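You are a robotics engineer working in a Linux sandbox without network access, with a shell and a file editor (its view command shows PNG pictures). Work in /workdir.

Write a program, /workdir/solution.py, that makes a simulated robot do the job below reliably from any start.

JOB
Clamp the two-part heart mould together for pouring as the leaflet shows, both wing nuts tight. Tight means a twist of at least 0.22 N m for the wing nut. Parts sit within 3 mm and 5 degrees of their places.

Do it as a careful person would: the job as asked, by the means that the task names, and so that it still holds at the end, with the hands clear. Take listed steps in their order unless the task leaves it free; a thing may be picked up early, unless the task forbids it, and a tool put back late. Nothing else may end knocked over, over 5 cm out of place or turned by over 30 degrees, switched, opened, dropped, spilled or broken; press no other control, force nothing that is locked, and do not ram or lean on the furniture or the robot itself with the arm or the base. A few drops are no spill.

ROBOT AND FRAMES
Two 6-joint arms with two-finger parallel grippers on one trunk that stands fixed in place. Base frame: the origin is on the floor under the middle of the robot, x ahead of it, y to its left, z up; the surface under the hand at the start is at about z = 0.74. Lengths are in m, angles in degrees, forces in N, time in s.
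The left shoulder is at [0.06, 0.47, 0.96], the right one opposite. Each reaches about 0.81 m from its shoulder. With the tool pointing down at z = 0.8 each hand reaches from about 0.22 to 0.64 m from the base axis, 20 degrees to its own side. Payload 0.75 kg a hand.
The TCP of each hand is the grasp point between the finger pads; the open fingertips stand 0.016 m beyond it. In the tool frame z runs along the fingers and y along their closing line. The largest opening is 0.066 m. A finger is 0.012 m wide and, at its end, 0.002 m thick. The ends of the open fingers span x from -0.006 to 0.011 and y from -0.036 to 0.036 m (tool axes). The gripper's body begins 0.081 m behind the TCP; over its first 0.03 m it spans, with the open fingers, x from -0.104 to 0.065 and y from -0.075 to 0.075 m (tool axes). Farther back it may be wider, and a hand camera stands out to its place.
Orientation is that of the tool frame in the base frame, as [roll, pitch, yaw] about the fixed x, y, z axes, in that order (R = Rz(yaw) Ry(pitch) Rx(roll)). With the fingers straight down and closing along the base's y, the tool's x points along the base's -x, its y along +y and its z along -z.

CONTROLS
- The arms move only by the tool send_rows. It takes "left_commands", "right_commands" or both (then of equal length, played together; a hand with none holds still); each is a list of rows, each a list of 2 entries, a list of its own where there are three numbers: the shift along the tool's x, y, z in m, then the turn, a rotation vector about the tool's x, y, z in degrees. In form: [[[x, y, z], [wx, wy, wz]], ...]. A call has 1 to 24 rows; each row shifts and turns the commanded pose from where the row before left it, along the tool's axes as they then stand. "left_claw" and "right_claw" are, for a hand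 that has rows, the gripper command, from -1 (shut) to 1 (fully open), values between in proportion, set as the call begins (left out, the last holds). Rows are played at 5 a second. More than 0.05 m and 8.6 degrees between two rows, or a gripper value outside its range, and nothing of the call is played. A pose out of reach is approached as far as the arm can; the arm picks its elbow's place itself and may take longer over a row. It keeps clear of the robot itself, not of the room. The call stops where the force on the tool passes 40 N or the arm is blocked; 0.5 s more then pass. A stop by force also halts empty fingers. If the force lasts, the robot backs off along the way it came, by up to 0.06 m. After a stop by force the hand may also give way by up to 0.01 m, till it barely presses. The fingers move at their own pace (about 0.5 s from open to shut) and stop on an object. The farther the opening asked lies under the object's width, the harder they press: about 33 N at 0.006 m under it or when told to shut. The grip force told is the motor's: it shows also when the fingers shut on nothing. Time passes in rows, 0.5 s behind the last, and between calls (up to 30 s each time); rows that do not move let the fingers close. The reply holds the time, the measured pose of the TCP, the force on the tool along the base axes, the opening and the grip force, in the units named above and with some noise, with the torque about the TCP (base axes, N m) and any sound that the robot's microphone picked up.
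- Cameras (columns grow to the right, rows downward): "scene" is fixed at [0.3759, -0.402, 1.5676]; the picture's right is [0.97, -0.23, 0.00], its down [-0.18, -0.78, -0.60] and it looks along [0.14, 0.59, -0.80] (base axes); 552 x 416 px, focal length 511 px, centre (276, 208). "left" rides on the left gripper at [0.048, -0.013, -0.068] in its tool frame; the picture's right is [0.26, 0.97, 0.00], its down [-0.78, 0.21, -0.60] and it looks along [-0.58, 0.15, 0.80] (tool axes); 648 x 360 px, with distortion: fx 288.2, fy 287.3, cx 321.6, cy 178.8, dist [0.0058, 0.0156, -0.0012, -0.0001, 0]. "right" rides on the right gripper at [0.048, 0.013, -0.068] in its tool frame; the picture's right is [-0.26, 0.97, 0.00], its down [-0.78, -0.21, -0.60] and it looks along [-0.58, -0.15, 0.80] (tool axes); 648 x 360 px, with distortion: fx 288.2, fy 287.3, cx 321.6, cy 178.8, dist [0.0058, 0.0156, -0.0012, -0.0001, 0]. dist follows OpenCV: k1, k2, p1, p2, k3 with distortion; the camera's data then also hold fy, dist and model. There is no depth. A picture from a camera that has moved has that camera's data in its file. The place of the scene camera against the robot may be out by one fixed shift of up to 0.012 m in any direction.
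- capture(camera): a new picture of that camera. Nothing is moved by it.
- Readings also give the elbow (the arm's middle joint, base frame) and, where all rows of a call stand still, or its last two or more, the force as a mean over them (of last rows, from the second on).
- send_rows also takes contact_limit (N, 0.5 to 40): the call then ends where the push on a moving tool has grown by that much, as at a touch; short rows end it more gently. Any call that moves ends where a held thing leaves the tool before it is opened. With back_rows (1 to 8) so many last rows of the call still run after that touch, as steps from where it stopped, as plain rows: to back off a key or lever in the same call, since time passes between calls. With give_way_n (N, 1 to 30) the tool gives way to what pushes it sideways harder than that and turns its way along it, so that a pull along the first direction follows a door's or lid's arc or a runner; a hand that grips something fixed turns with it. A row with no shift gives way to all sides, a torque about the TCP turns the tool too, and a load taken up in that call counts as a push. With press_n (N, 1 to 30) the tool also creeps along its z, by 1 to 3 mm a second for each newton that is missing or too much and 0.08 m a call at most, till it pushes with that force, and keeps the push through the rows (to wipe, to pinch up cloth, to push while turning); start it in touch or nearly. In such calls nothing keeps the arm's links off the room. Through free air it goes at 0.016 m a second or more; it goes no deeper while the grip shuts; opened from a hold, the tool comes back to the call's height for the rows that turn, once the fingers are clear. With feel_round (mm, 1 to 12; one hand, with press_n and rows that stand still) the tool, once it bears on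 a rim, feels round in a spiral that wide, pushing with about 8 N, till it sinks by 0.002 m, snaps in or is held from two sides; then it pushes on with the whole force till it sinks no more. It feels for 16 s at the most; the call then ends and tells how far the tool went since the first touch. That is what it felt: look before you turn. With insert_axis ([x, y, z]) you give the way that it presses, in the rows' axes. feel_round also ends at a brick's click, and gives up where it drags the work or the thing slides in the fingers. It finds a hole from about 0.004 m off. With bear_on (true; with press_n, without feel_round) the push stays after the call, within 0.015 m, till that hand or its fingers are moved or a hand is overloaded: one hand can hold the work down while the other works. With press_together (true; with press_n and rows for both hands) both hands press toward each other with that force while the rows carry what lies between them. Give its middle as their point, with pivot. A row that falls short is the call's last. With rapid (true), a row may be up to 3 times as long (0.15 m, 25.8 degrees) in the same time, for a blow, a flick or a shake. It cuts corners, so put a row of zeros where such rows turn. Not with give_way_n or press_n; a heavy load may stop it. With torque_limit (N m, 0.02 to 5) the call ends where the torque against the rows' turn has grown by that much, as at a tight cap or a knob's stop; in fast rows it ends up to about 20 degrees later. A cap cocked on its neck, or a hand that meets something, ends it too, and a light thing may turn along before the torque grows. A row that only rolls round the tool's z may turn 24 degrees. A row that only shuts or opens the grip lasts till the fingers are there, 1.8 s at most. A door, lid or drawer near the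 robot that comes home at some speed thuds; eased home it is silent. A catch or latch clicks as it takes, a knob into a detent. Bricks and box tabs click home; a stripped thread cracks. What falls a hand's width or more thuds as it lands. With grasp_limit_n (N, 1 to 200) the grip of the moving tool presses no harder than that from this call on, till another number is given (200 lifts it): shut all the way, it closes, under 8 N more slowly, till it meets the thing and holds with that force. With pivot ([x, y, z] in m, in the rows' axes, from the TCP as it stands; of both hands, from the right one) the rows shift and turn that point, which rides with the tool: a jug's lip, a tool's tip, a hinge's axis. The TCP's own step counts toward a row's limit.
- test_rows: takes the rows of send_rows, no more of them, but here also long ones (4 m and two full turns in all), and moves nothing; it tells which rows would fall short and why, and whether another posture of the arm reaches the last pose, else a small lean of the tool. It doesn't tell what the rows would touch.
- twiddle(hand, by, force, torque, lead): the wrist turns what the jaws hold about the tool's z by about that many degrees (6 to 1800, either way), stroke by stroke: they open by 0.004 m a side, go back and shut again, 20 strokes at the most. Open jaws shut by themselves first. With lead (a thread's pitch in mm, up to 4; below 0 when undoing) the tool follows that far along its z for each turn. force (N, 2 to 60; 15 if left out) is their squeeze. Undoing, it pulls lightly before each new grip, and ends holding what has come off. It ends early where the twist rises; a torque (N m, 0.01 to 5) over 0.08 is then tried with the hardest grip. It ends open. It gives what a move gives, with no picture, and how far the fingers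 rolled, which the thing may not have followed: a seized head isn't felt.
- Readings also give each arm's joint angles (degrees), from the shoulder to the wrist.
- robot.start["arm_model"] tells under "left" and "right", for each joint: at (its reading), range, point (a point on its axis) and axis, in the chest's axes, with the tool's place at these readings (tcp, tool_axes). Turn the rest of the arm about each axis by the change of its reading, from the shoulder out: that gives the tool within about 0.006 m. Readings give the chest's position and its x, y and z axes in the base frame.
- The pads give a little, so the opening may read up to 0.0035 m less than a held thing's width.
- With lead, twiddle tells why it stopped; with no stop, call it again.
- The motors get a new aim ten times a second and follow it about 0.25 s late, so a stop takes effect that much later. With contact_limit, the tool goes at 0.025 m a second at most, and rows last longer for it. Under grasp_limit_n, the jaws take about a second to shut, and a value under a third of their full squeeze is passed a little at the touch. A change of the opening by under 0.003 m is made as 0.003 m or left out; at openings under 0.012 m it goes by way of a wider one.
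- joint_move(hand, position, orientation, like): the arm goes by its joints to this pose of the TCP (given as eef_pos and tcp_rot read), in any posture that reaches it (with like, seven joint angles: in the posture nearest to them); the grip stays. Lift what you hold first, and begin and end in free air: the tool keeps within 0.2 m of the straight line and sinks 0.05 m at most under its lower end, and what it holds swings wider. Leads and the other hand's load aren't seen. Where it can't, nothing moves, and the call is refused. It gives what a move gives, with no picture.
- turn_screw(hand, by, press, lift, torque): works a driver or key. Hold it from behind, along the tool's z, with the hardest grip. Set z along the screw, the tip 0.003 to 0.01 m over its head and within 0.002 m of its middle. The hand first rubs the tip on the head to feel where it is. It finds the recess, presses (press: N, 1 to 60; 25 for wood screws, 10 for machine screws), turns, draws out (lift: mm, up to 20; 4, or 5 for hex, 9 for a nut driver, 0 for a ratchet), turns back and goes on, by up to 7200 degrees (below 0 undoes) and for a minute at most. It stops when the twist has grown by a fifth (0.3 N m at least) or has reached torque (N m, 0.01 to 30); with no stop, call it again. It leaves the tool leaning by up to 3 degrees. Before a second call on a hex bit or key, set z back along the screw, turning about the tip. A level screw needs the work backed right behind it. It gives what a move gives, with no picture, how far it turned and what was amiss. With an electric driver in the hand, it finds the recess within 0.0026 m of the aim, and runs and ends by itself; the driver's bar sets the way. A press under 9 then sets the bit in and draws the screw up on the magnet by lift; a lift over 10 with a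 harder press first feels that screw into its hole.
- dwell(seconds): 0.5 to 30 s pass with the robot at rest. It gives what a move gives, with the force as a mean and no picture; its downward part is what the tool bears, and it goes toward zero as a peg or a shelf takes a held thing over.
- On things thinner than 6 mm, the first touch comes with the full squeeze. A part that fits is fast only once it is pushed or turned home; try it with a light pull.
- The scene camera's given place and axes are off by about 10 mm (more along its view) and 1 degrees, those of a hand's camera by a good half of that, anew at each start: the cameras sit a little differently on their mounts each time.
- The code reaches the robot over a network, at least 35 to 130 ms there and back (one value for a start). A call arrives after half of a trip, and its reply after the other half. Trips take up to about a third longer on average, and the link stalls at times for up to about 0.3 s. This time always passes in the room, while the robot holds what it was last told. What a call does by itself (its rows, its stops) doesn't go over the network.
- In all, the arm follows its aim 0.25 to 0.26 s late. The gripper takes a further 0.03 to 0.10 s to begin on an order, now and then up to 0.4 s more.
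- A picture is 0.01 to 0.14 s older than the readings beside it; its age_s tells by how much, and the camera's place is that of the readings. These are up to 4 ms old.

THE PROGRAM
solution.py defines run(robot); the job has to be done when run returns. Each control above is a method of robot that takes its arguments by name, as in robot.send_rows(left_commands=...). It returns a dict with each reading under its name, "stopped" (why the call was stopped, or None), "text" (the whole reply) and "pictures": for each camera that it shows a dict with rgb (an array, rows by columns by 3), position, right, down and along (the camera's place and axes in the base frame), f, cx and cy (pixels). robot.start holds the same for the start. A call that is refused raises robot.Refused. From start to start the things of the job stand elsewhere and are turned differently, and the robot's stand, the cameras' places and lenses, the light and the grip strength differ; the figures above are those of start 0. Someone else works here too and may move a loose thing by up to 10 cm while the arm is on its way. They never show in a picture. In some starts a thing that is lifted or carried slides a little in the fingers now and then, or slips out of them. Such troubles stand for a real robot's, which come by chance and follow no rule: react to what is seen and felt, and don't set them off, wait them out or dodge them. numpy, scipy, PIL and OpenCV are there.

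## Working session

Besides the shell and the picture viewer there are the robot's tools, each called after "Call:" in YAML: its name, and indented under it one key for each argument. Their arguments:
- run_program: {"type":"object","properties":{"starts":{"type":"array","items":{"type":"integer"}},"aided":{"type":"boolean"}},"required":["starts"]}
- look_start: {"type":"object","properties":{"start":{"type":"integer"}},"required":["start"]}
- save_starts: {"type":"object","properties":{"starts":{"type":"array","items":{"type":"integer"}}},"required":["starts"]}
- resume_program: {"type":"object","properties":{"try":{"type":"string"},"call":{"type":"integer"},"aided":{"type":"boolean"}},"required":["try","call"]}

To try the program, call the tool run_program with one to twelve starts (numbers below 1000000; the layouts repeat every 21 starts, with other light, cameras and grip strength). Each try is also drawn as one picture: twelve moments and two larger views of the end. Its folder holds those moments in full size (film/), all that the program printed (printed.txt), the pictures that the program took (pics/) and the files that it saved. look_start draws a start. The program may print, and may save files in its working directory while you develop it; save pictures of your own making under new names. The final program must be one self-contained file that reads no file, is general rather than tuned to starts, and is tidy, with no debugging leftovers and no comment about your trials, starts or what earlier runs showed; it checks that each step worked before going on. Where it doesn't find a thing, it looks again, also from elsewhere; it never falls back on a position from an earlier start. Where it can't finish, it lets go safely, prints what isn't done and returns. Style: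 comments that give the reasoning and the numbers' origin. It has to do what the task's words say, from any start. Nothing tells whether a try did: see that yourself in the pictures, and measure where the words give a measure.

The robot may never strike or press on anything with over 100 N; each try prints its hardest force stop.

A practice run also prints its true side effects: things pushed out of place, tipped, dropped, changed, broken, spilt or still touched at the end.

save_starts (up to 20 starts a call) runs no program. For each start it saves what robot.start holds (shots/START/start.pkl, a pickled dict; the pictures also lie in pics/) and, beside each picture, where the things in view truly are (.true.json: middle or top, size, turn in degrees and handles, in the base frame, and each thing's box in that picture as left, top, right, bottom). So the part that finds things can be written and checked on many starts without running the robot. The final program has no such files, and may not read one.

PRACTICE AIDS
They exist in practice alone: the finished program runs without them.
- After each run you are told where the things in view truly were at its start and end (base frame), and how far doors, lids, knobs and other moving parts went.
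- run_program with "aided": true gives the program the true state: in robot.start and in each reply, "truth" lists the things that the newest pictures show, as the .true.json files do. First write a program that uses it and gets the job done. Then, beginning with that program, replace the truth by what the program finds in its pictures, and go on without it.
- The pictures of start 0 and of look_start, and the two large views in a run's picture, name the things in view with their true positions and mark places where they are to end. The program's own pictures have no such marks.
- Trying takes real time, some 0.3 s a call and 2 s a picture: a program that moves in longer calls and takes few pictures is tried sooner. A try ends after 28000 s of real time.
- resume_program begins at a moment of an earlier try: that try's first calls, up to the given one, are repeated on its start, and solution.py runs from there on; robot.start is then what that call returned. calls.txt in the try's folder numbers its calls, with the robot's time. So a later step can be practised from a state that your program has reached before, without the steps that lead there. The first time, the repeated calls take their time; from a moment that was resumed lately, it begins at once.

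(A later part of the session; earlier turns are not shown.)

```bash
cd /workdir/dev; cat src/e_plan.py
```

```text
# ---------------------------------------------------------------- room for the hand

WIDEST = 0.066


def finger_points(opening):
    """Points all over both fingers, in the tool's frame."""
    points = []
    for z in (16.5, 11, 5, -2, -10, -19, -29, -40, -52, -65):
        back, front = np.interp(z, [-60, -39.5, 16.5], [-28, -22, -1.8]), np.interp(z, [-50, -24.5, 16.5], [22, 16.3, 8.2])
        outer = np.interp(z, [-70, -24.5, 16.5], [42, 19.7, 2])
        points.append(grid(np.linspace(back, front, 3), np.linspace(0, outer, 2 if z > -15 else 3), [z]))
    return np.vstack([finger(np.vstack(points), side, opening) for side in (-1, 1)]) * MM


# The gripper's rail, the box on one side of it, the camera on the other, and the wrist.
BODY = np.vstack([grid([-28, 0, 28], np.linspace(-75, 75, 8), [-78]),
                  grid([-104, -84, -64, -44], [-24, 0, 24], [-81]), grid([-104], [-24, 0, 24], [-105, -130]),
                  grid([40, 64], [-28, -10, 10, 28], [-56]), grid([66], [-28, 0, 28], [-80, -105]),
                  grid([-45, 0, 45], [-45, 0, 45], [-140, -200])]) * MM


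class Relief:
    """Height map of all that stands on the table, but for one thing and what the hands hold."""

    def __init__(self, world, without=None):
        heights = world.clutter.copy()
        for name in world.things():
            if name != without and world.parent[name] not in HANDS:
                for V, _ in shape_of(name).pieces:
                    points, mask = apply(world.where(name), V), np.zeros(MAP_SIZE, np.float32)
                    cells = np.round((points[:, :2] - MAP_CORNER) / CELL).astype(np.int32)[:, ::-1]
                    cv2.fillConvexPoly(mask, cv2.convexHull(cells), points[:, 2].max() - TABLE)
                    heights = np.maximum(heights, mask)
        # Widened, so that nothing slips between the points that stand for the hand.
        self.near, self.wide = (TABLE + cv2.dilate(heights, cv2.getStructuringElement(cv2.MORPH_ELLIPSE, (k, k))) for k in (5, 15))

    @staticmethod
    def above(heights, poses, points):
        """How far the lowest of the points stays over the map, for each pose."""
        points = apply(poses, points)
        i, j = (np.clip(((points[..., k] - MAP_CORNER[k]) / CELL + 0.5).astype(int), 0, MAP_SIZE[k] - 1) for k in (0, 1))
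        return (points[..., 2] - heights[i, j]).min(-1)

    def gap(self, tools, opening):
        """Room under a hand at work: the fingers may come close, the body keeps 8 mm more."""
        return np.minimum(self.above(self.near, tools, finger_points(opening)), self.above(self.wide, tools, BODY) - 0.008)

    def gap_in_passing(self, tools, opening, load):
        return self.above(self.wide, tools, np.vstack([finger_points(opening), BODY, load]))


def bulk(kind):
    """Points on the box round a part, no more than 15 mm apart."""
    low, high = SHAPES[kind].corners.min(0), SHAPES[kind].corners.max(0)
    return grid(*[np.linspace(a, b, int((b - a) / 0.015) + 2) for a, b in zip(low, high)])


def strain(world, hand, tools):
    """Cost of the arm's posture; infinite where it is out of reach or near a joint's end.

    Close to full stretch the tool's height wanders by millimetres, and with the wrist nearly
    straight its first and last joints swing wildly.
    """
    q, reach = world.joints_for(hand, tools)
    _, shoulder, elbow, roll, bend, spin = np.moveaxis(deg(q), -1, 0)
    possible = ((reach < 0.597) & (shoulder < 66) & (elbow < 155) & (np.abs(roll) < 105)
                & (bend > 14) & (bend < 121) & (np.abs(spin) < 167))
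    excess = [(reach - 0.54) / 0.025, np.abs(roll) / 70, (35 - bend) / 15, (bend - 105) / 15, (np.abs(spin) - 150) / 15]
    shunned = sum(8 * np.exp(-(np.abs(q - other).max(-1) / rad(15)) ** 2) for h, other in world.shunned if h == hand)
    return np.where(possible, sum(np.maximum(x, 0) ** 2 for x in excess) + shunned, np.inf)


def lean(tools):
    return deg(np.arccos(np.clip(-tools[..., 2, 2], -1, 1)))


def effort(world, relief, hand, tools, opening):
    """Cost of working at these tool poses, with the ways in and out: straight up, and back along the fingers."""
    cost = strain(world, hand, tools) + (lean(tools) / 28) ** 2
    for away in (lambda T: raised(T, 0.04), lambda T: T @ shift(z=-0.05)):
        ok = np.isfinite(cost)
        cost[ok] += 0.2 * strain(world, hand, away(tools[ok]))
    for back in (0, 0.015, 0.03):
        for part in np.array_split(np.flatnonzero(np.isfinite(cost)), len(cost) // 5000 + 1):
            cost[part] += np.where(relief.gap(tools[part] @ shift(z=-back), opening) < -0.2 * MM, np.inf, 0)
    return cost


# ---------------------------------------------------------------- grasps

def grasp(point, angle, depth, flip):
    """Tool pose in a part's frame, closing along its y, with `point` `depth` mm behind the fingertips.

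    The tool leans `angle` degrees from the part's z, and `flip` chooses the camera's side.
    """
    return shift(*np.array(point) * MM) @ turn(1, np.pi + rad(angle)) @ turn(2, np.pi * flip) @ shift(-PADS[0], 0, (depth - 16.5) * MM)


def flat_grasps(lowest, offsets=(0,)):
    """Across a slab's width, the lower corner of the fingertips `lowest` mm over its underside."""
    return [(grasp((x, 0, lowest + 5 * abs(np.sin(rad(a)))), a, 0, 0), abs(x) / 25)
            for x in offsets for a in range(-50, 51, 5)]


def askew(point, swivel, cant, angle):
    """A grasp that is turned by `swivel` about the vertical and tipped by `cant` toward one finger.

    The lower corner of the higher fingertip is level with `point`.
    """
    drop = 5 * abs(np.sin(rad(angle))) - 30 * abs(np.sin(rad(cant)))
    return shift(*np.array(point) * MM) @ shift(z=drop * MM) @ turn(2, rad(swivel)) @ turn(0, rad(cant)) @ grasp((0, 0, 0), angle, 0, 0)


def rough_flat_grasps(offsets, heights, swivels):
    return [(askew((x, 0, z), swivel, cant, angle), (swivel / 14) ** 2 + (cant / 8) ** 2 + (x / offsets[-1]) ** 2 + (z - heights[0]) / 8)
            for x, z, swivel, cant, angle in grid(np.r_[offsets, -np.array(offsets[1:])], heights, np.r_[swivels, -np.array(swivels[1:])],
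                                                  [0, -6, 6, -12, 12], [0, -15, 15, -30, 30, -36, 36, -40, 40, -44, 44, -48, 48])]


class Grip:
    """How a kind of part is taken: the opening before, the width read when it is held, and the grasps with their costs.

    Rough grasps are off centre or askew. They reach farther, but only serve to fetch a part nearer.
    """

    def __init__(self, opening, width, symmetries, grasps, rough=()):
        self.opening, self.width, self.symmetries = opening, width, np.array(symmetries)
        self.grasps, self.costs = (np.array(column) for column in zip(*grasps))
        self.rough, self.rough_costs = (np.array(column) for column in zip(*(rough or grasps)))


EITHER_WAY, SPINS = [np.eye(4), HALF_TURN], turn(2, rad(np.arange(0, 360, 10)))
GRIPS = {
    # The fingertips stay over the fence, over the pink half and over the blue half, which is wider than the bar.
    "pink": Grip(WIDEST, (0.051, 0.057), EITHER_WAY, flat_grasps(7), rough_flat_grasps([0, 15, 30], [4, 9, 14], [0, 7, 14, 20])),
    "blue": Grip(WIDEST, (0.051, 0.057), EITHER_WAY, flat_grasps(6), rough_flat_grasps([0, 15, 30], [4, 8.5, 13], [0, 7, 14, 20])),
    "bar": Grip(0.058, (0.040, 0.045), EITHER_WAY, flat_grasps(1.8, (0, -20, 20, -40, 40)),
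                rough_flat_grasps([0, 30, 55, 76], [-1, 1.8, 3.5], [0, 10, 20, 28])),
    # A standing pin is taken near its top. A lying one leaves room only for the very tips.
    "pin": Grip(0.024, (0.003, 0.0065), [*SPINS, *(SPINS @ shift(z=34 * MM) @ turn(0, np.pi))],
                [(grasp((0, 0, 28.5), a, 5.5, f), 0) for a in range(0, 56, 5) for f in (0, 1)]
                + [(grasp((-2.4, 0, 25), a, -5 * np.cos(rad(a)) / np.sin(rad(a)), f), 2) for a in (50, 55, 60, 90) for f in (0, 1)]),
    # A nut is taken by its wing tips, from any side: that lets it be stood up.
    "nut": Grip(0.054, (0.0345, 0.040), EITHER_WAY,
                [(turn(2, np.pi / 2) @ grasp((0, 0, 15), a, d, f), c) for a in range(0, 181, 5) for f in (0, 1) for d, c in [(5.5, 0), (4, 1)]],
                [(turn(0, -np.pi / 2) @ askew((0, -z, -6.9), 90 + side * swivel, 0, angle), cost) for side in (-1, 1) for angle in range(-45, 46, 5)
                 for swivel, z, cost in [(12, 14, 0.5), (24, 13, 2), (66, 9, 3), (78, 8, 1.5), (90, 8, 1)]]),
    "funnel": Grip(WIDEST, (0.044, 0.050), SPINS, [(grasp((0, 0, 45), a, 8, f), 0) for a in range(0, 66, 5) for f in (0, 1)])}

# How a part may be set down on the way: (tilt when let go, tilt it comes to rest in, cost of the detour).
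# A nut let go up to some 45 degrees off upright falls onto its foot, which spares the hand that much lean.
DETOURS = dict(pink=[(0, 0, 3)], blue=[(0, 0, 3)], bar=[(0, 0, 4)], pin=[(0, 0, 7), (90, 90, 6)],
               nut=[(0, 0, 3), (18, 0, 3.3), (33, 0, 4.5), (90, 90, 4), (117, 117, 6)], funnel=[(0, 0, 6), (65, 65, 8)])


# Where fingertips can drag a slab (mm from its middle): in a heart, in a hole, or on the bar where its rest bears it.
HOOKS = dict(pink=[-PIN_HOLE, PIN_HOLE], blue=[-PIN_HOLE, 0, PIN_HOLE], bar=[-45, 45])


def dragged(pose, lever, pull, gyration):
    """Where a sliding slab ends up when a point at `lever` from its middle is pulled along."""
    for _ in range(8):
        aside = np.array([-lever[1], lever[0]])
        step = np.linalg.solve(np.eye(2) + np.outer(aside, aside) / gyration**2, pull / 8)
        spin = aside @ step / gyration**2
        pose, lever = nudged(pose, np.r_[step, 0, 0, 0, spin]), turn(2, spin)[:2, :2] @ lever
    return pose


class Route:
    """The cheapest way to get a thing to a goal pose, with either hand and as many new grips as it takes."""

    def __init__(self, world, name, goal):
        self.world, self.name, self.kind, self.grip = world, name, kind_of(name), GRIPS[kind_of(name)]
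        self.lead_to(goal)
        self.origin, self.tries = world.where(name), 0
        self.rough, self.opening, grasps = False, self.grip.opening, self.grip.grasps
        taking = self.costs(self.pose())[0] + np.tile(self.grip.costs, 2)
        total = direct = taking + self.at_goal()
        if total.min() > 4.5:  # below that no detour can be cheaper
            total = taking + self.with_detours()
        if total.min() > 14:
            fetching = self.costs(self.pose(), grasps=self.grip.rough, opening=WIDEST)[0] + np.tile(self.grip.rough_costs, 2)
            fetching += 5 + min([onward.min() for *_, onward in self.stops], default=np.inf)
            if fetching.min() < total.min():
                total, grasps, self.rough, self.opening = fetching, self.grip.rough, True, WIDEST
        self.cost, self.hand, self.grasp = total.min(), HANDS[total.argmin() // len(grasps)], grasps[total.argmin() % len(grasps)]
        self.direct, self.pull = self.cost >= direct.min(), None
        if self.cost > 30 and self.kind in HOOKS:
            self.plan_drag()

    def plan_drag(self):
        """Shut fingertips reach farther than a grasp. Pressed on a slab, they draw it in to where it can be taken."""
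        world, T, drags = self.world, self.pose(), []
        top, whole = shape_of(self.name).corners[:, 2].max() / MM, Relief(world)
        for hand, x in itertools.product(HANDS, HOOKS[self.kind]):
            grasps = np.array([shift(x * MM) @ turn(2, rad(yaw)) @ grasp((0, 0, top + 5 * np.sin(rad(a))), a, 0, flip)
                               for yaw, a, flip in grid(np.arange(0, 360, 10), np.arange(0, 51, 5), [0, 1])])
            pressing = effort(world, whole, hand, raised(T @ grasps, MM), 0)
            lever, homeward = T[:2, 0] * x * MM, np.arctan2(*(world.pose[hand + " shoulder"] - T)[1::-1, 3])
            for angle, length in grid(homeward + rad([0, -30, 30]), [0.028, 0.04]) if np.isfinite(pressing.min()) else ():
                pull = length * np.array([np.cos(angle), np.sin(angle), 0])
                costs = pressing + 0.3 * effort(world, self.relief, hand, shift(*pull) @ T @ grasps, 0)
                end = dragged(T, lever, pull[:2], 0.55 * shape_of(self.name).radius)
                if np.isfinite(costs.min()) and self.relief.above(self.relief.wide, end, bulk(self.kind)) > -MM:
                    taking = self.costs(end, grasps=self.grip.rough, opening=WIDEST)[0] + np.tile(self.grip.rough_costs, 2)
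                    # Where one pull doesn't bring it within reach, another will follow.
                    drags.append((costs.min() + min(taking.min(), 25) + 40 * length, hand, grasps[costs.argmin()], pull, end))
        if drags:
            self.cost, self.hand, self.grasp, self.pull, self.end = min(drags, key=lambda drag: drag[0])
            self.direct, self.opening = False, 0

    def pose(self):
        """The pose that grasps refer to. A lying nut that has rolled onto one wing is taken as if it lay level."""
        T = self.world.where(self.name)
        if self.kind == "nut" and abs(T[2, 2]) < 0.8:
            return T @ turn(2, -np.arctan(T[2, 0] / T[2, 1]))
        return T

    def lead_to(self, goal):
        self.goals = goal @ (SPINS[:18] if self.kind == "nut" else np.eye(4)[None])  # a nut fits at any turn
        self.relief, self.stops = Relief(self.world, self.name), []

    def at_goal(self):
        return self.costs(np.eye(4), self.goals).min(0) + np.tile(self.awkward(self.grip.grasps), 2)

    def awkward(self, grasps):
        """Lean counts twice where the part has to fit. And a pin that leans toward the camera hides its own tip."""
        return (lean(grasps) / 25) ** 2 + 14 * (self.kind == "pin") * (grasps[..., 2, 0] > 0.16)

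    def costs(self, pose, spots=np.eye(4)[None], grasps=None, hands=HANDS, opening=None):
        """Cost of each hand and grasp (columns) at the thing in a pose, carried over to each spot (rows)."""
        grasps, opening = self.grip.grasps if grasps is None else grasps, opening or self.grip.opening
        tools = pose @ self.grip.symmetries[:, None] @ grasps
        turns, which = np.nonzero(lean(tools) < 58)
        lowest = apply(spots[0] @ tools[turns, which], np.vstack([finger_points(opening), BODY]))[..., 2].min(-1)
        turns, which = turns[lowest > TABLE - 0.2 * MM], which[lowest > TABLE - 0.2 * MM]
        tools = (spots[:, None] @ tools[turns, which]).reshape(-1, 4, 4)
        out = np.full((len(hands), len(grasps), len(spots)), np.inf)
        for h, hand in enumerate(hands):
            np.minimum.at(out[h], which, effort(self.world, self.relief, hand, tools, opening).reshape(len(spots), -1).T)
        return out.reshape(-1, len(spots)).T

    def with_detours(self):
        """Cost to the goal from each hand and grasp, by value iteration over the free spots of the table."""
        tables = []
        for dropped, rested, cost in DETOURS[self.kind]:
            yaws = [0] if rested == 0 and self.kind in ROUND else np.arange(0, 360 if dropped else 180, 20)
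            step = 0.03 if self.kind == "bar" else 0.045  # there are few places for the long bar
            x, y, yaw = grid(np.arange(0.24, 0.58, step), np.arange(-0.405, 0.41, step), rad(yaws)).T
            spots, put, get = on_table(x, y, yaw), resting(self.kind, dropped), resting(self.kind, rested)
            points = apply(get, bulk(self.kind))
            spots = spots[self.relief.above(self.relief.wide, spots, points * [1.05, 1.15, 0]) > -MM]
            if len(spots):
                taking = self.costs(get, spots)
                tables.append((spots, put, get, taking if dropped == rested else self.costs(put, spots), taking, cost))
        ahead = direct = self.at_goal()
        for _ in range(4):
            self.stops = [(spots, put, get, cost + (taking + np.tile(self.grip.costs, 2) + ahead).min(1))
                          for spots, put, get, _, taking, cost in tables]
            ahead = np.min([direct] + [(table[3] + stop[3][:, None]).min(0) for table, stop in zip(tables, self.stops)], 0)
        return ahead

    def best_turn(self, poses, grasp):
        """Of all poses that look like these, the one that suits the hand best with this grasp, and its cost."""
        poses = (poses[..., None, :, :] @ self.grip.symmetries).reshape(-1, 4, 4)
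        costs = effort(self.world, self.relief, self.hand, poses @ grasp, self.opening)
        return poses[costs.argmin()], costs.min()

    def destination(self, aside):
        """Where to take the thing as it now sits in the hand: (pose, pose it will come to rest in, or None at the goal)."""
        held, here = inv(self.world.pose[self.name]), self.world.where(self.name)[:2, 3]
        pose, cost = self.best_turn(raised(self.goals, 0.002), held)  # a grip that is this much too deep does no harm
        cost += np.inf if self.rough or aside else self.awkward(held)
        if not self.stops and cost > 12:
            self.with_detours()
        options = [(cost, raised(pose, -0.002), None)]
        for spots, put, get, onward in self.stops:
            # Where the fingertips stand out under the part, it is let go that much over the table.
            over = MM - min(0, apply(put @ self.grip.symmetries @ held, finger_points(self.opening))[..., 2].min(1).max())
            if over < 0.014:
                costs = self.costs(raised(put, over), spots, held[None], [self.hand], self.opening)[:, 0] + onward + (over / 0.004) ** 2
                k = (costs + np.linalg.norm(spots[:, :2, 3] - here, axis=1)).argmin()
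                pose = self.best_turn(raised(spots[k] @ put, over), held)[0]
                options.append((costs[k], raised(pose, -MM), spots[k] @ get @ inv(raised(spots[k] @ put, over)) @ pose))
        cost, pose, rest = min(options, key=lambda option: option[0])
        return (pose, rest) if np.isfinite(cost) else (self.origin, self.origin)
```

```bash
cd /workdir/dev; cat src/c_vision.py; cat src/a_geom.py
```

```text
# ---------------------------------------------------------------- pictures

def soft(x, width):
    """0 well under zero, 1 well over it."""
    return np.clip(0.5 + x / (2 * width), 0, 1)


def washed_out(colour, clipped):
    """Overexposure bleaches a colour. So a clipped patch counts as the colour that lies in it or borders on it."""
    _, patches = cv2.connectedComponents(cv2.dilate((clipped > 0.1).astype(np.uint8), np.ones((7, 7))))
    share = np.bincount(patches.ravel(), (colour > 0.5).ravel()) / np.bincount(patches.ravel()).clip(1)
    return np.maximum(colour, clipped * (share[patches] > 0.008))


class Picture:
    """A hand camera's picture without its distortion, with a map of each colour in it."""

    def __init__(self, data, table_colour):
        self.f, self.centre = np.array([data["f"], data["fy"]]), np.array([data["cx"], data["cy"]])
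        K = np.array([[self.f[0], 0, self.centre[0]], [0, self.f[1], self.centre[1]], [0, 0, 1]])
        self.size = data["rgb"].shape[1::-1]
        maps = cv2.initUndistortRectifyMap(K, np.array(data["dist"], float), None, K, self.size, cv2.CV_32FC1)
        rgb = cv2.remap(data["rgb"].astype(np.float32), *maps, cv2.INTER_CUBIC, borderMode=cv2.BORDER_REPLICATE)
        self.rgb = cv2.GaussianBlur(rgb, (0, 0), 0.6)
        self.clear = np.ones(rgb.shape[:2], np.float32)  # 0 where the fingers are
        self.up, self.cache = np.array([data[axis][2] for axis in ("right", "down", "along")]), {}
        # Log ratios to green don't change with shade. The teal table is the reference that takes
        # the light's and the camera's cast out of them.
        smooth = np.maximum(cv2.GaussianBlur(rgb, (0, 0), 0.8), 0) + 4
        red, blue = np.log(smooth[..., 0] / smooth[..., 1]), np.log(smooth[..., 2] / smooth[..., 1])
        bright = smooth.max(2)
        teal = (red < -0.2) & (blue < 0.12) & (blue > -0.25) & (bright > 55)
        if table_colour is None or teal.mean() > 0.3:
            table_colour = [np.median(m[teal]) for m in (red, blue, bright)] if teal.any() else [-0.38, 0, 140]
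        self.table_colour = table_colour
        red, blue, bright = red - table_colour[0] - 0.33, blue - table_colour[1], bright / table_colour[2]
        warm = soft(red + 0.02, 0.08) * soft(-blue - 0.16, 0.06) * soft(-blue - 0.4 * red, 0.08)
        pale = soft(red, 0.08) * soft(-blue - 0.25 * red - 0.02, 0.05)  # a warm colour under gloss
        glare = np.clip(bright - 1.15, 0, 0.5)  # colours pale where a channel saturates
        clipped = soft(smooth - 252, 5)
        is_blue = washed_out(soft(-red - 0.15, 0.05) * soft(blue - 0.11 + 0.35 * glare, 0.05), clipped[..., 2] * soft(-red - 0.05, 0.05))
        # A pin's polished side mirrors what is round it, so all that marks it is a narrow band of more yellow than that.
        gilded = cv2.morphologyEx(red - blue, cv2.MORPH_TOPHAT, np.ones((29, 29)))
        self.colours = {
            "table": soft(-red - 0.17, 0.06) * soft(blue + 0.3, 0.06) * (1 - is_blue),
            "grey": (soft(red + 0.18, 0.06) * soft(0.13 - red, 0.1) * soft(0.16 - np.abs(blue + 0.03), 0.06)
                     * soft(bright - 0.4, 0.12)),
            "pink": washed_out(soft(red - 0.14 + 0.12 * glare, 0.08) * soft(blue + 0.25 * red, 0.08), clipped[..., 0] * soft(blue + 0.08, 0.05)),
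            "blue": is_blue,
            "tan": warm * soft(0.27 - red, 0.07),
            "brown": (pale + warm * soft(red - 0.18, 0.06) * soft(blue + 0.65, 0.12)) / 2,
            "brass": np.minimum(gilded, (1 + soft(red + 0.05, 0.1) * soft(-blue - 0.5, 0.15)) / 2),
            "orange": (pale + soft(red - 0.3 + 0.3 * glare, 0.12) * soft(-blue - 0.42 + 0.4 * glare, 0.15)) / 2,
            "dark": soft(0.6 - bright, 0.2) * soft(red + 0.25, 0.08)}

    def project(self, points):
        return points[..., :2] / np.maximum(points[..., 2:], 1e-3) * self.f + self.centre

    def sample(self, image, pixels):
        """The image's values at an array of pixels; zero outside the picture."""
        flat = np.clip(pixels, -99, 9999).astype(np.float32).reshape(-1, 2)
        rows = np.resize(flat, (len(flat) // 512 + 1, 512, 2))
        values = cv2.remap(image, rows, None, cv2.INTER_LINEAR)
        return values.reshape(-1, *image.shape[2:])[:len(flat)].reshape(pixels.shape[:-1] + image.shape[2:])

    def paint(self, image, points, value):
        """Fill the outline of a convex piece, given in the camera's frame."""
        pixels = np.clip(self.project(points), -5000, 5000).astype(np.float32)
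        cv2.fillConvexPoly(image, np.round(cv2.convexHull(pixels) * 8).astype(np.int32), value, shift=3)

    def hide_fingers(self, tool, opening):
        self.clear[:] = 1
        for piece, side in itertools.product((FINGER_TIP + FINGER_ROOT, FINGER_SHELF), (-1, 1)):
            self.paint(self.clear, apply(tool, finger(piece, side, opening) * MM), 0)
        self.clear, self.cache = cv2.erode(self.clear, np.ones((7, 7)), borderValue=0), {}

    def keep_only(self, colour):
        self.colours, self.cache = {colour: self.colours[colour]}, {}

    def blurred(self, colour, blur):
        if (colour, blur) not in self.cache:
            image = self.clear if colour is None else self.colours[colour] * self.clear
            self.cache[colour, blur] = cv2.GaussianBlur(image, (0, 0), 0.6 * blur)
        return self.cache[colour, blur]


def crossed(faces, points, eye, beyond=False):
    """Whether the line of sight to each point (or on past it) runs through a convex piece."""
    way = eye - points
    length = np.linalg.norm(way, axis=1, keepdims=True)
    rate = way / length @ faces[:, :3].T * (-1 if beyond else 1)
    room = -(points @ faces[:, :3].T + faces[:, 3] + 0.3 * MM)
    t = room / np.where(np.abs(rate) < 1e-9, 1e-9, rate)
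    return np.where(rate < 0, t, 0).max(1).clip(0) < np.minimum(np.where(rate > 0, t, 1).min(1), length[:, 0])


def bright_edges(a, b, left, right, eye, up):
    """The edges round those faces of a polished piece that mirror the room rather than the table."""
    view = eye - (a + b) / 2
    view /= np.linalg.norm(view, axis=1, keepdims=True)
    facing = [(normal * view).sum(1) for normal in (left, right)]
    rising = [2 * f * (normal @ up) - view @ up for f, normal in zip(facing, (left, right))]  # the mirrored line of sight
    dull = (facing[1] <= 0) | (rising[1] < 0) & ((left * right).sum(1) < 0.8)
    use = (facing[0] > 0) & (rising[0] > 0) & dull
    return (a[use], b[use]) if use.any() else (a[:1], b[:1])


def contour(shape, pose, picture, others=(), count=220):
    """Points on the edges that a shape shows at a pose in the camera's frame.

    Gives the points (shape's frame), their outward normals in the picture, the kinds of edge and
    which of them are in view. `others` are the (shape, pose) that may stand in front.
    """
    eye = inv(pose)[:3, 3]
    paths = [(V[:-1], V[1:], kind, -1) for V, kind, steep in shape.lines if eye[2] - V[0, 2] >= steep * np.linalg.norm(eye - V.mean(0))]
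    for k, (V, kind) in enumerate(shape.pieces):
        if kind == MIRROR:
            paths.append((*bright_edges(*shape.creases[k], eye, picture.up @ pose[:3, :3]), kind, k))
        elif kind is not None:
            hull = cv2.convexHull(picture.project(apply(pose, V)).astype(np.float32), returnPoints=False).ravel()
            paths.append((V[hull], V[np.roll(hull, 1)], kind, k))
    a, b = (np.vstack([path[end] for path in paths]) for end in (0, 1))
    kinds, owners = (np.repeat([path[column] for path in paths], [len(path[0]) for path in paths]) for column in (2, 3))
    length = np.linalg.norm(b - a, axis=1) + 1e-9
    total = np.cumsum(length)
    step = max(total[-1] / count, 2 * pose[2, 3] / picture.f[0])  # no closer than two pixels
    at = np.arange(step / 2, total[-1], step)
    i = np.searchsorted(total, at)
    tangents = (b - a)[i] / length[i, None]
    points, kinds, owners = b[i] - (total[i] - at)[:, None] * tangents, kinds[i], owners[i]
    own = np.ones(len(points), bool)
    for k, faces in enumerate(shape.faces):
        inner = crossed(faces, points, eye) | (crossed(faces, points, eye, beyond=True) & (kinds != SHEEN))
        own &= ~inner | (owners == k) | (kinds == HOLE)
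    points, tangents, kinds = points[own], tangents[own], kinds[own]
    seen = apply(pose, points)
    pixels = picture.project(seen)
    along = picture.project(apply(pose, points + 1e-4 * tangents)) - pixels
    along /= np.linalg.norm(along, axis=1, keepdims=True) + 1e-12
    visible = (picture.sample(picture.clear, pixels) > 0.99) & (seen[:, 2] > 0.02)
    for other, T in others:
        for faces in other.faces if visible.any() else ():
            visible[visible] = ~crossed(faces, apply(inv(T), seen[visible]), inv(T)[:3, 3])
    return points, np.c_[-along[:, 1], along[:, 0]], kinds, visible


def find_edges(picture, colour, pixels, normals, kinds, reach):
    """Offset along each normal of the best edge of its kind within reach, and whether there is one.

    The colour maps choose the edge; the plain gradient places it, as blur doesn't bias that.
    """
    t = np.arange(-round(2 * reach) - 6, round(2 * reach) + 7) / 2
    line = pixels[:, None] + t[:, None] * normals[:, None]
    side = np.c_[-normals[:, 1], normals[:, 0]][:, None]
    rgb = sum(picture.sample(picture.rgb, line + k * side) for k in (-1, 0, 1)) / 3
    own = picture.sample(picture.colours[colour], line)
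    gradient = np.linalg.norm(rgb[:, 6:-4] - rgb[:, 4:-6], axis=2)
    inner, outer = own[:, 2:-10], own[:, 10:-2]
    darker = (rgb[:, 3:-9] - rgb[:, 9:-3]).sum(2) / (rgb[:, 3:-9].sum(2) + 30)
    ends, dims = inner - outer, inner * np.minimum(4 * darker, 1)
    fits = np.choose(kinds[:, None], [ends, dims, 1.0, np.maximum(ends, dims - 0.3)])
    strength = gradient[:, 1:-1]
    peak = (strength >= gradient[:, :-2]) & (strength > gradient[:, 2:]) & (strength > 7) & (fits > 0.2)
    score = np.where(peak, fits * np.sqrt(strength) * np.exp(-0.7 * (t[6:-6] / reach) ** 2), 0)
    rows, best = np.arange(len(pixels)), score.argmax(1)
    before, at, after = (gradient[rows, best + k] for k in range(3))
    between = 0.25 * (before - after) / np.minimum(before - 2 * at + after, -1e-6)
    found = score[rows, best] > 0
    return np.where(found, t[6:-6][best] + between, 0), found


def nudged(pose, v):
    """The pose shifted and turned about its own origin, in the axes of its parent."""
    R = Rotation.from_rotvec(v[..., 3:]).as_matrix()
    out = np.tile(pose, v.shape[:-1] + (1, 1))
    out[..., :3, :3], out[..., :3, 3] = R @ pose[:3, :3], pose[:3, 3] + v[..., :3]
    return out


def difference(pose, start):
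    return np.r_[pose[:3, 3] - start[:3, 3], Rotation.from_matrix(pose[:3, :3] @ start[:3, :3].T).as_rotvec()]


class Sighting:
    """A shape's pose in a picture, fitted to its edges under a prior (expected, spread)."""

    def __init__(self, picture, shape, expected, spread, others=(), start=None, reaches=(3, 2)):
        self.pose = expected if start is None else start
        self.count = self.hits = self.support = self.in_view = self.surprise = 0
        for reach in reaches:
            points, normals, kinds, visible = contour(shape, self.pose, picture, others)
            if visible.sum() < 8:
                self.count = self.hits = self.support = 0
                return
            points, normals, kinds = points[visible], normals[visible], kinds[visible]
            pixels = picture.project(apply(self.pose, points))
            offset, found = find_edges(picture, shape.colour, pixels, normals, kinds, reach)
            edges = pixels + offset[:, None] * normals
            scale, swell = max(0.3 * reach, 0.5), 0.0
            for _ in range(4):
                seen = apply(self.pose, points)
                error = ((edges - picture.project(seen)) * normals).sum(1)
                slope = normals * picture.f / seen[:, 2:]
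                slope = np.c_[slope, -(slope * seen[:, :2]).sum(1) / seen[:, 2]]
                J = np.c_[slope, np.cross(seen - self.pose[:3, 3], slope)]
                # Neighbouring edge points err together, so each counts as if it were good to a pixel.
                weight = found / (1 + ((error - swell) / scale) ** 2) / max(1, scale**2)
                # Glare or shadow swells all edges alike, by some 0.25 px. That must not pass for depth.
                total, mean = weight.sum() + 0.25**-2, weight @ J
                self.information = J.T @ (J * weight[:, None]) - np.outer(mean, mean) / total
                self.pull = J.T @ (weight * error) - mean * (weight @ error) / total
                off = difference(self.pose, expected)
                goal = spread @ np.linalg.solve(np.eye(6) + self.information @ spread, self.pull + self.information @ off)
                self.pose, self.pull = nudged(expected, goal), self.pull - self.information @ (goal - off)
                error = error - J @ (goal - off)
                swell = weight @ error / total
        match = found * np.exp(-0.5 * ((error - swell) / 0.8) ** 2)
        self.count, self.hits, self.in_view = len(match), match.sum(), visible.mean()
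        self.support = self.hits / self.count
        self.surprise = goal @ self.pull
        self.marks = pixels, match  #D

    def trusted(self):
        return self.support > 0.45 and self.hits > 14 and self.surprise < 30


def outline_scores(picture, shape, poses, blur, others=(), against=None):
    """For poses near the first: the share of its outline that has the right colours on both sides."""
    points, normals, kinds, visible = contour(shape, poses[0], picture, others, count=70)
    use = np.isin(kinds, (OUTLINE, MIRROR)) & (visible if against is None else True)
    if use.sum() < 4:
        return np.zeros(len(poses))
    pixels, across = picture.project(apply(poses, points[use])), normals[use] * 1.3 * blur
    own = picture.blurred(shape.colour, blur)
    outside = picture.sample(picture.blurred(against, blur), pixels + across)
    if against is None:
        outside -= picture.sample(own, pixels + across)
    return (picture.sample(own, pixels - across) * outside).mean(1)
import contextlib
import copy
import itertools

import cv2
import numpy as np
from scipy.spatial import ConvexHull
from scipy.spatial.transform import Rotation

rad, deg = np.radians, np.degrees
MM = 0.001
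TABLE = 0.74
HANDS = ("left", "right")


def grid(*axes):
    return np.array(list(itertools.product(*axes)), float)


# ---------------------------------------------------------------- frames
# A pose is a 4 x 4 matrix. Most helpers also take stacks of poses.

def turn(axis, angle):
    """Turn about the x, y or z axis (0, 1, 2) by an angle in radians."""
    T = np.tile(np.eye(4), np.shape(angle) + (1, 1))
    i, j = (axis + 1) % 3, (axis + 2) % 3
    T[..., i, i] = T[..., j, j] = np.cos(angle)
    T[..., j, i] = np.sin(angle)
    T[..., i, j] = -np.sin(angle)
    return T


def shift(x=0.0, y=0.0, z=0.0):
    T = np.tile(np.eye(4), np.broadcast(x, y, z).shape + (1, 1))
    T[..., 0, 3], T[..., 1, 3], T[..., 2, 3] = x, y, z
    return T


def frame(position, R):
    T = shift(*position)
    T[:3, :3] = R
    return T


def inv(T):
    out = np.zeros_like(T)
    out[..., :3, :3] = T[..., :3, :3].swapaxes(-1, -2)
    out[..., :3, 3:] = -out[..., :3, :3] @ T[..., :3, 3:]
    out[..., 3, 3] = 1
    return out


def apply(T, points):
    return points @ T[..., :3, :3].swapaxes(-1, -2) + T[..., None, :3, 3]


def twist(v):
    """Pose from a shift and a rotation vector."""
    return frame(v[:3], cv2.Rodrigues(np.array(v[3:], float))[0])


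def untwist(T):
    return np.r_[T[:3, 3], Rotation.from_matrix(T[:3, :3]).as_rotvec()]


def raised(T, dz):
    return shift(z=dz) @ T


def on_table(x, y, yaw):
    return shift(x, y, TABLE) @ turn(2, yaw)


def pointing_down(x, y, z, yaw, pitch=0):
    return shift(x, y, z) @ turn(2, rad(yaw)) @ turn(1, np.pi - rad(pitch))


HALF_TURN = turn(2, np.pi)


# ---------------------------------------------------------------- arm kinematics
# Link lengths as robot.start["arm_model"] gives them: an upper arm of 0.3 m with the elbow 0.06 m
# to its side, a forearm of 0.3 m, and three wrist axes that meet 0.2 m behind the TCP.

UPPER, KNEE, FORE, HAND = np.hypot(0.3, 0.06), np.arctan2(0.06, 0.3), 0.3, 0.1998


def forward(q):
    """Tool pose in the shoulder's frame."""
    elbow = turn(2, q[..., 0]) @ turn(1, q[..., 1] + KNEE) @ shift(z=UPPER)
    wrist = elbow @ turn(1, q[..., 2] - KNEE) @ shift(z=FORE)
    return wrist @ turn(2, q[..., 3]) @ turn(1, q[..., 4]) @ turn(2, q[..., 5]) @ shift(z=HAND)


def inverse(T):
    """Joint angles (elbow up, wrist bent down) and the wrist's distance from the shoulder."""
    W = T[..., :3, 3] - T[..., :3, 2] * HAND
    d = np.linalg.norm(W, axis=-1)
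    q0 = np.arctan2(W[..., 1], W[..., 0])
    slope = np.arctan2(np.hypot(W[..., 0], W[..., 1]), W[..., 2])
    q1 = slope - KNEE - np.arccos(np.clip((UPPER**2 + d * d - FORE**2) / (2 * UPPER * d), -1, 1))
    q2 = slope - q1 + np.arccos(np.clip((FORE**2 + d * d - UPPER**2) / (2 * FORE * d), -1, 1))
    M = turn(1, -q1 - q2) @ turn(2, -q0) @ T
    q3 = np.arctan2(M[..., 1, 2], M[..., 0, 2])
    q5 = np.arctan2(M[..., 2, 1], -M[..., 2, 0])
    return np.stack([q0, q1, q2, q3, np.arccos(np.clip(M[..., 2, 2], -1, 1)), q5], -1), d


def friction_band(q, payload):
    """Middle and half width of the band of (command - reading) in which each joint stands still.

    The middle is the sag of the soft joints under the links' weight, the width is their friction,
    which grows with that load. Masses and gains are fitted to the joints' readings in free motion.
    """
    waist = turn(2, q[0])
    elbow = (waist @ turn(1, q[1] + KNEE))[:3, 2] * UPPER
    fore = waist @ turn(1, q[1] + q[2])
    wrist = elbow + fore[:3, 2] * FORE
    rolled = fore @ turn(2, q[3])
    along = (rolled @ turn(1, q[4]))[:3, 2]
    masses = [(0.8, elbow * 0.65), (0.32, elbow + (wrist - elbow) * 0.35),
              (0.41, elbow + (wrist - elbow) * 0.8), (0.71, wrist + along * 0.1), (payload, wrist + along * 0.22)]
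    axes = [(np.zeros(3), waist[:3, 1], 0), (elbow, waist[:3, 1], 1), (wrist, fore[:3, 2], 3), (wrist, rolled[:3, 1], 3)]
    load = np.zeros(6)
    for j, (point, axis, first) in enumerate(axes, 1):
        load[j] = sum(np.cross(c - point, [0, 0, -9.81 * m]) @ axis for m, c in masses[first:])
    middle = -load * rad([0, 0.145, 0.17, 1.6, 0.8, 0])
    half = rad([0.12, 0.25, 0.2, 0.12, 0.25, 0.12]) + np.abs(load) * rad([0, 0.075, 0.07, 0, 0, 0])
    return middle, half
```

```bash
cd /workdir/dev; cat wrap.py; cat rp.py; cat mo.py; cat rs.py; cat tv.py; cat tr.sh; cat mk.py
```

```text
# ---- development wrapper
import pickle, time, traceback, base64, copy, zlib
np.set_printoptions(precision=2, suppress=True, linewidth=200)
OUT = open('out.txt', 'w'); DEV = dict(n=0, t=0, truth={}, log=[], sees=[], t0=time.time())
NAME = {'clamp base': 'base', 'pink mould half': 'pink', 'blue mould half': 'blue', 'clamp bar': 'bar', 'parts block': 'block', 'pouring funnel': 'funnel', 'wing nut': 'nut', 'core pin': 'pin'}
CEN = dict(base=34.5, pink=10, blue=9, bar=4, block=10, funnel=25, nut=10.5, pin=17)
def note(*a):
    _note(*a)
    if a and a[0]=='TROUBLE':
        DEV['tr']=DEV.get('tr',0)+1
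        if DEV['tr']>MAXTR: raise KeyboardInterrupt
    if DEV['n']>MAXN and a[0]!='END': raise KeyboardInterrupt
def _note(*a): print(f"{DEV['n']:4d}", *[[round(float(x), 2) for x in v] if isinstance(v, list) and v and isinstance(v[0], float) else v for v in a], file=OUT, flush=True)
def state(job):
    views, job.world.views = job.world.views, []; pic = job.world.__dict__.pop('picture', None)
    s = dict(job={k: (None if k == 'route' else v) for k, v in job.__dict__.items() if k not in ('arms', 'world')}, world=job.world.__dict__, n=DEV['n'],
             arms={h: {k: ({a: b for a, b in v.items() if a not in ('pictures', 'truth', 'arm_model')} if k == 'reply' else v) for k, v in a.__dict__.items() if k not in ('robot', 'world')} for h, a in job.arms.items()})
    s = pickle.dumps(s); job.world.views = views; return zlib.compress(s)
def checkpoint(job, label):
    note('=====', label, f"t={DEV['t']} real={time.time() - DEV['t0']:.0f}"); open(f"cp_{DEV['n']}.pkl", 'wb').write(state(job))
    if label == STOP_AT: raise KeyboardInterrupt
class Rec:
    def __init__(s, robot): s.r = robot; s.start = robot.start; s.Refused = robot.Refused
    def __getattr__(s, name):
        def f(**k):
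            rep = getattr(s.r, name)(**k); DEV['n'] += 1; DEV['t'] = rep.get('t', DEV['t'])
            if 'truth' in rep and name == 'capture': DEV['truth'] = rep['truth']
            ex = [l for l in rep['text'].split('\n') if not l.startswith(('t:', 'left_', 'right_', 'chest', 'left j', 'right j', 'taken', 'stopped'))]
            if ex: note('  TEXT', ex)
            DEV['log'].append((DEV['n'], name, k, {a: b for a, b in rep.items() if a not in ('pictures', 'text')}))
            return rep
        return f
def errors(W, names):
    out = {}
    for n in names:
        k = kind_of(n); C = [t for t in DEV['truth'] if NAME.get(t['name']) == k]
        if not C or not W.knows(n): continue
        T = W.where(n); c = apply(T, np.array([[0, 0, CEN[k] * MM]]))[0]; t = min(C, key=lambda t: np.linalg.norm(c - t['centre']))
        out[n] = np.r_[(c - t['centre']) * 1e3, 0 if k in ROUND else (deg(np.arctan2(T[1, 0], T[0, 0])) - t['yaw'] + 90) % 180 - 90, deg(np.arccos(min(T[2, 2], 1))) - t['tilt']]
    return out
_see = World.see
def see(W, hand, data, survey=False):
    before = pickle.dumps({k: v for k, v in W.__dict__.items() if k not in ('views', 'bare', 'clutter', 'picture')})
    shown = _see(W, hand, data, survey); pic = W.picture; n = DEV['n']
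    DEV['sees'].append((n, hand, before, {**data, 'rgb': cv2.imencode('.png', data['rgb'])[1]}, DEV['truth']))
    sc = 1.5; im = cv2.resize(np.clip(pic.rgb[..., ::-1] * (.6 + .4 * pic.clear[..., None]), 0, 255).astype(np.uint8), None, fx=sc, fy=sc, interpolation=cv2.INTER_CUBIC)
    for m, s in pic.sightings.items():
        if s.count:
            for u, w in zip(*s.marks): cv2.circle(im, tuple(np.round(((u + .5) * sc - .5) * 8).astype(int)), 7, (0, 255, 0) if w > .5 else (0, 0, 255), -1, cv2.LINE_AA, 3)
            u = s.marks[0].mean(0) * sc; cv2.putText(im, f'{m} {s.support:.2f}', (int(u[0]) - 20, int(u[1]) - 15), 0, .6, (0, 255, 255) if s.trusted() else (0, 0, 255), 2)
    cv2.putText(im, f'{n} {hand}', (4, 22), 0, .8, (255, 255, 255), 2); cv2.imwrite(f'v{n:04d}.jpg', im, [cv2.IMWRITE_JPEG_QUALITY, 88])
    E = errors(W, shown); F = (W.watched, SEATS[W.watched].host) if W.watched else ()
    note('  see', hand[0], ' '.join(f"{m}{'' if s.trusted() else '!'}{'^' if W.parent.get(m) in HANDS else ''}:{s.support:.2f}/{s.count}" + (str(E[m].round(1)) if m in E and (m in F or np.abs(E[m][:3]).max() > 12) else '') for m, s in pic.sightings.items() if s.count and (m in F or survey or not s.trusted() and s.count > 30)))
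    return shown
World.see = see
def run(robot):
    r = Rec(robot)
    try:
        if RESUME is None: job = Job(r)
        else:
            s = pickle.loads(zlib.decompress(base64.b64decode(RESUME))); job = Job.__new__(Job); job.__dict__ = s['job']; job.world = World.__new__(World); job.world.__dict__ = s['world']; job.arms = {}; DEV['n'] = s['n']
            for h in HANDS: a = job.arms[h] = Arm.__new__(Arm); a.__dict__ = s['arms'][h]; a.robot, a.world = r, job.world
        MAIN(job)
    except KeyboardInterrupt: pass
    except Exception: note(traceback.format_exc()); print(traceback.format_exc()[-300:])
    finally:
        note('END', f"t={DEV['t']} real={time.time() - DEV['t0']:.0f}"); pickle.dump(DEV['log'], open('log.pkl', 'wb')); pickle.dump(DEV['sees'], open('sees.pkl', 'wb'))
def MAIN(job):
    try: job.assemble()
    except Unfinished as e: note('UNFINISHED', e); print('UNFINISHED', e)
    job.leave()
# offline replay helpers
from lib import *
import pickle,glob
from montage import montage
np.set_printoptions(precision=2,suppress=True,linewidth=200)
def sees(run): return {s[0]:s for s in pickle.load(open(glob.glob(f'/workdir/runs/{run}')[0]+'/sees.pkl','rb'))}
def load(s):
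    n,hand,before,data,truth=s;W=World.__new__(World);W.__dict__=pickle.loads(before);W.views=[];W.shunned=[];W.clutter=np.zeros(MAP_SIZE,np.float32)
    data={**data,'rgb':cv2.imdecode(data['rgb'],1)};return W,hand,data,truth
def picture(W,hand,data):
    p=Picture(data,W.table_colour[hand]);p.hide_fingers(inv(W.pose[hand+' camera']),W.opening[hand]);return p
def overlay(p,items,box=None,sc=3):
    x0,y0,x1,y1=box or (0,0,648,360)
    im=cv2.resize(np.clip(p.rgb[y0:y1,x0:x1,::-1],0,255).astype(np.uint8),None,fx=sc,fy=sc,interpolation=cv2.INTER_CUBIC)
    for shape,T,col in items:
        P,N,K,V=contour(shape,T,p)
        for u in p.project(apply(T,P))[V]: cv2.circle(im,tuple(np.round(((u-[x0,y0]+.5)*sc-.5)*8).astype(int)),8,col,-1,cv2.LINE_AA,3)
    return im
# mo.py run n n ... [run n n ...]   (crop=x0,y0,x1,y1 in 648x360 px)
import sys,cv2,glob
from montage import montage
ims=[];crop=None
for a in sys.argv[1:]:
    if a.startswith('crop='): crop=[int(int(v)*1.5) for v in a[5:].split(',')]
    elif '_' in a: d=glob.glob('/workdir/runs/'+a)[0]
    else:
        im=cv2.imread(f'{d}/v{int(a):04d}.jpg')
        if crop: im=im[crop[1]:crop[3],crop[0]:crop[2]].copy();cv2.putText(im,a,(4,22),0,.8,(255,255,255),2)
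        ims.append(im)
w=ims[0].shape[1];cols=2 if len(ims)<=4 and not crop else 3 if len(ims)<=9 and not crop else 4
montage(ims,'/workdir/view/a.png',cols,min(1.5,1600/cols/w))
# rs.py run name half n0 n n ...: replay sees from n0 (state carried on), show crops round a thing
from rp import *
import sys,lib
lib.note=lambda *a:print('   ',*a)
NAME = {'clamp base': 'base', 'pink mould half': 'pink', 'blue mould half': 'blue', 'clamp bar': 'bar', 'parts block': 'block', 'pouring funnel': 'funnel', 'wing nut': 'nut', 'core pin': 'pin'}
CEN = dict(base=34.5, pink=10, blue=9, bar=4, block=10, funnel=25, nut=10.5, pin=17)
def err(W,n,truth):
    k=kind_of(n);C=[t for t in truth if NAME.get(t['name'])==k]
    if not C or not W.knows(n): return ''
    T=W.where(n);c=apply(T,np.array([[0,0,CEN[k]*MM]]))[0];t=min(C,key=lambda t:np.linalg.norm(c-t['centre']))
    return str(np.r_[(c-t['centre'])*1e3,deg(np.arccos(min(T[2,2],1)))-t['tilt']].round(1))
def replay(run,name,half,ns,carry=True,quiet=False):
    S=sees(run);W=None;ims=[]
    for n in ns:
        W1,hand,data,truth=load(S[n])
        if W is None or not carry: W=W1
        else:
            for h in HANDS: W.moved(h,W1.q[h])
            W.opening=W1.opening
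        shown=W.see(hand,data);p=W.picture
        print(n,hand[0],*[f"{m}{'' if s.trusted() else '!'}:{s.support:.2f}/{s.count}/{s.surprise:.0f}{err(W,m,truth)}" for m,s in p.sightings.items() if s.count and (not quiet or m==name)])
        if not W.knows(name): continue
        T=W.relative(hand+' camera',name)[0];u=p.project(apply(T,shape_of(name).middle[None]))[0].round().astype(int)
        u=np.clip(u,[half,half],[648-half,360-half]);im=overlay(p,[(W.shape(name),T,(0,0,255))],(u[0]-half,u[1]-half,u[0]+half,u[1]+half),130/half)
        cv2.putText(im,str(n),(2,14),0,.5,(255,255,255),1);ims.append(cv2.resize(im,(260,260)))
    return ims
if __name__=='__main__':
    montage(replay(sys.argv[1],sys.argv[2],int(sys.argv[3]),[int(a) for a in sys.argv[4:]]),'/workdir/view/a.png',6,1)
# offline replay of the survey data
import sys,time,pickle
from rp import *
import dl
NAME={'clamp base':'base','pink mould half':'pink','blue mould half':'blue','clamp bar':'bar','parts block':'block','pouring funnel':'funnel','wing nut':'nut','core pin':'pin'}
SH={'left':shift(.06,.47,.96),'right':shift(.06,-.47,.96)}
CEN=dict(base=34.5,pink=10,blue=9,bar=4,block=10,funnel=25,nut=10.5,pin=17)
def draw(pic,sc=1.0,label=''):
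    im=cv2.resize(np.clip(pic.rgb[...,::-1]*(.6+.4*pic.clear[...,None]),0,255).astype(np.uint8),None,fx=sc,fy=sc,interpolation=cv2.INTER_CUBIC)
    for n,s in pic.sightings.items():
        if s.count:
            for u,m in zip(*s.marks): cv2.circle(im,tuple(np.round(((u+.5)*sc-.5)*8).astype(int)),6,(0,255,0) if m>.5 else (0,0,255),-1,cv2.LINE_AA,3)
            u=s.marks[0].mean(0)*sc;cv2.putText(im,f'{n} {s.support:.2f}',(int(u[0])-20,int(u[1])-15),0,.45,(0,255,255) if s.trusted() else (0,0,255),1)
    cv2.putText(im,label,(4,14),0,.5,(255,255,255),1);return im
def errs(W,truth):
    out={}
    for n in W.things():
        k=kind_of(n)
        if k=='rest': continue
        T=W.where(n);c=apply(T,np.array([[0,0,CEN[k]*MM]]))[0]
        C=[t for t in truth if NAME.get(t['name'])==k]
        if not C: continue
        t=min(C,key=lambda t:np.linalg.norm(c-t['centre']));yaw=deg(np.arctan2(T[1,0],T[0,0]))
        per=360 if k in('nut',) else 180
        out[n]=np.r_[(c-t['centre'])*1e3,0 if k in ROUND else (yaw-t['yaw']+per/2)%per-per/2,deg(np.arccos(min(T[2,2],1)))-t['tilt']]
    return out
def frames(run):
    if run.startswith('030'):
        L=dl.load(run);S=L[0][2];mounts={h:mount_of(S,h) for h in HANDS};out=[];truth=[]
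        for n,kw,r in L[1:]:
            truth+=r.get('truth',[])
            if 't' in r: last=r
            for h in HANDS:
                if h in r['pictures']:
                    p=r['pictures'][h];q=inverse(inv(SH[h])@camera_reading(p)@inv(mounts[h]))[0]
                    if last[h+'_joint angles'][5]<0: q[3]-=np.pi*np.sign(q[3]);q[4]*=-1;q[5]-=np.pi*np.sign(q[5])
                    out.append((h,q,p))
        return World(SH,mounts),out[:6],truth
    S=list(sees(run).values())[:6];out=[];truth=[]
    for s in S: W,h,d,t=load(s);out.append((h,W.q[h],d));truth+=t
    return World(SH,{h:load(S[0])[0].pose[h+' camera'] for h in HANDS}),out,truth
def replay(run,show=False):
    W,F,truth=frames(run);ims=[];t0=time.time()
    for k,(h,q,p) in enumerate(F):
        W.moved(h,q);W.see(h,p);ims.append(draw(W.picture,1,str(k)))
    e=errs(W,truth);m=np.median(np.array(list(e.values())),0)*[1,1,0,0,0];e={n:v-m for n,v in e.items()}
    print(run,f'{(time.time()-t0)/6:.1f}s/pic','missing',[n for n in THINGS[:-1] if n not in e],'max',np.abs(np.array(list(e.values()))).max(0),{n:v for n,v in e.items() if np.abs(v).max()>3},flush=True)
    if show: montage(ims,'/workdir/view/a.png',3,.85)
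if __name__=='__main__':
    if len(sys.argv)==2: replay(sys.argv[1],True)
    else:
        for r in sys.argv[1:] or dl.D30+[f'032_start{s}' for s in (5,6,9,10)]: replay(r)
#!/bin/bash
for d in /workdir/runs/$1_start*; do echo "## $(basename $d)"; grep -E "TROUBLE|END|Error|UNFIN|passed|heard" $d/out.txt | cut -c1-90 | sed 's/TROUBLE//' | tr '\n' ';' | tr -s ' '; echo; done
#!/usr/bin/env python3
# mk.py [stop=label] [resume=run:call] [extra=file]
import sys,glob,base64
o=dict(a.split('=',1) for a in sys.argv[1:])
src=''.join(open(f).read() for f in sorted(glob.glob('/workdir/dev/src/*.py')))
open('/workdir/dev/lib.py','w').write(src+'\ndef note(*a): pass\ndef checkpoint(*a): pass\n')
res=None
if 'resume' in o:
    run,call=o['resume'].split(':');res=base64.b64encode(open(glob.glob(f'/workdir/runs/{run}*')[0]+f'/cp_{call}.pkl','rb').read()).decode()
open('/workdir/solution.py','w').write(src+open('/workdir/dev/wrap.py').read()+(open(o['extra']).read() if 'extra' in o else '')+f"\nSTOP_AT={o.get('stop')!r}\nRESUME={res!r}\nMAXTR={o.get('tr',4)}\nMAXN={o.get('n',1400)}\n")
```

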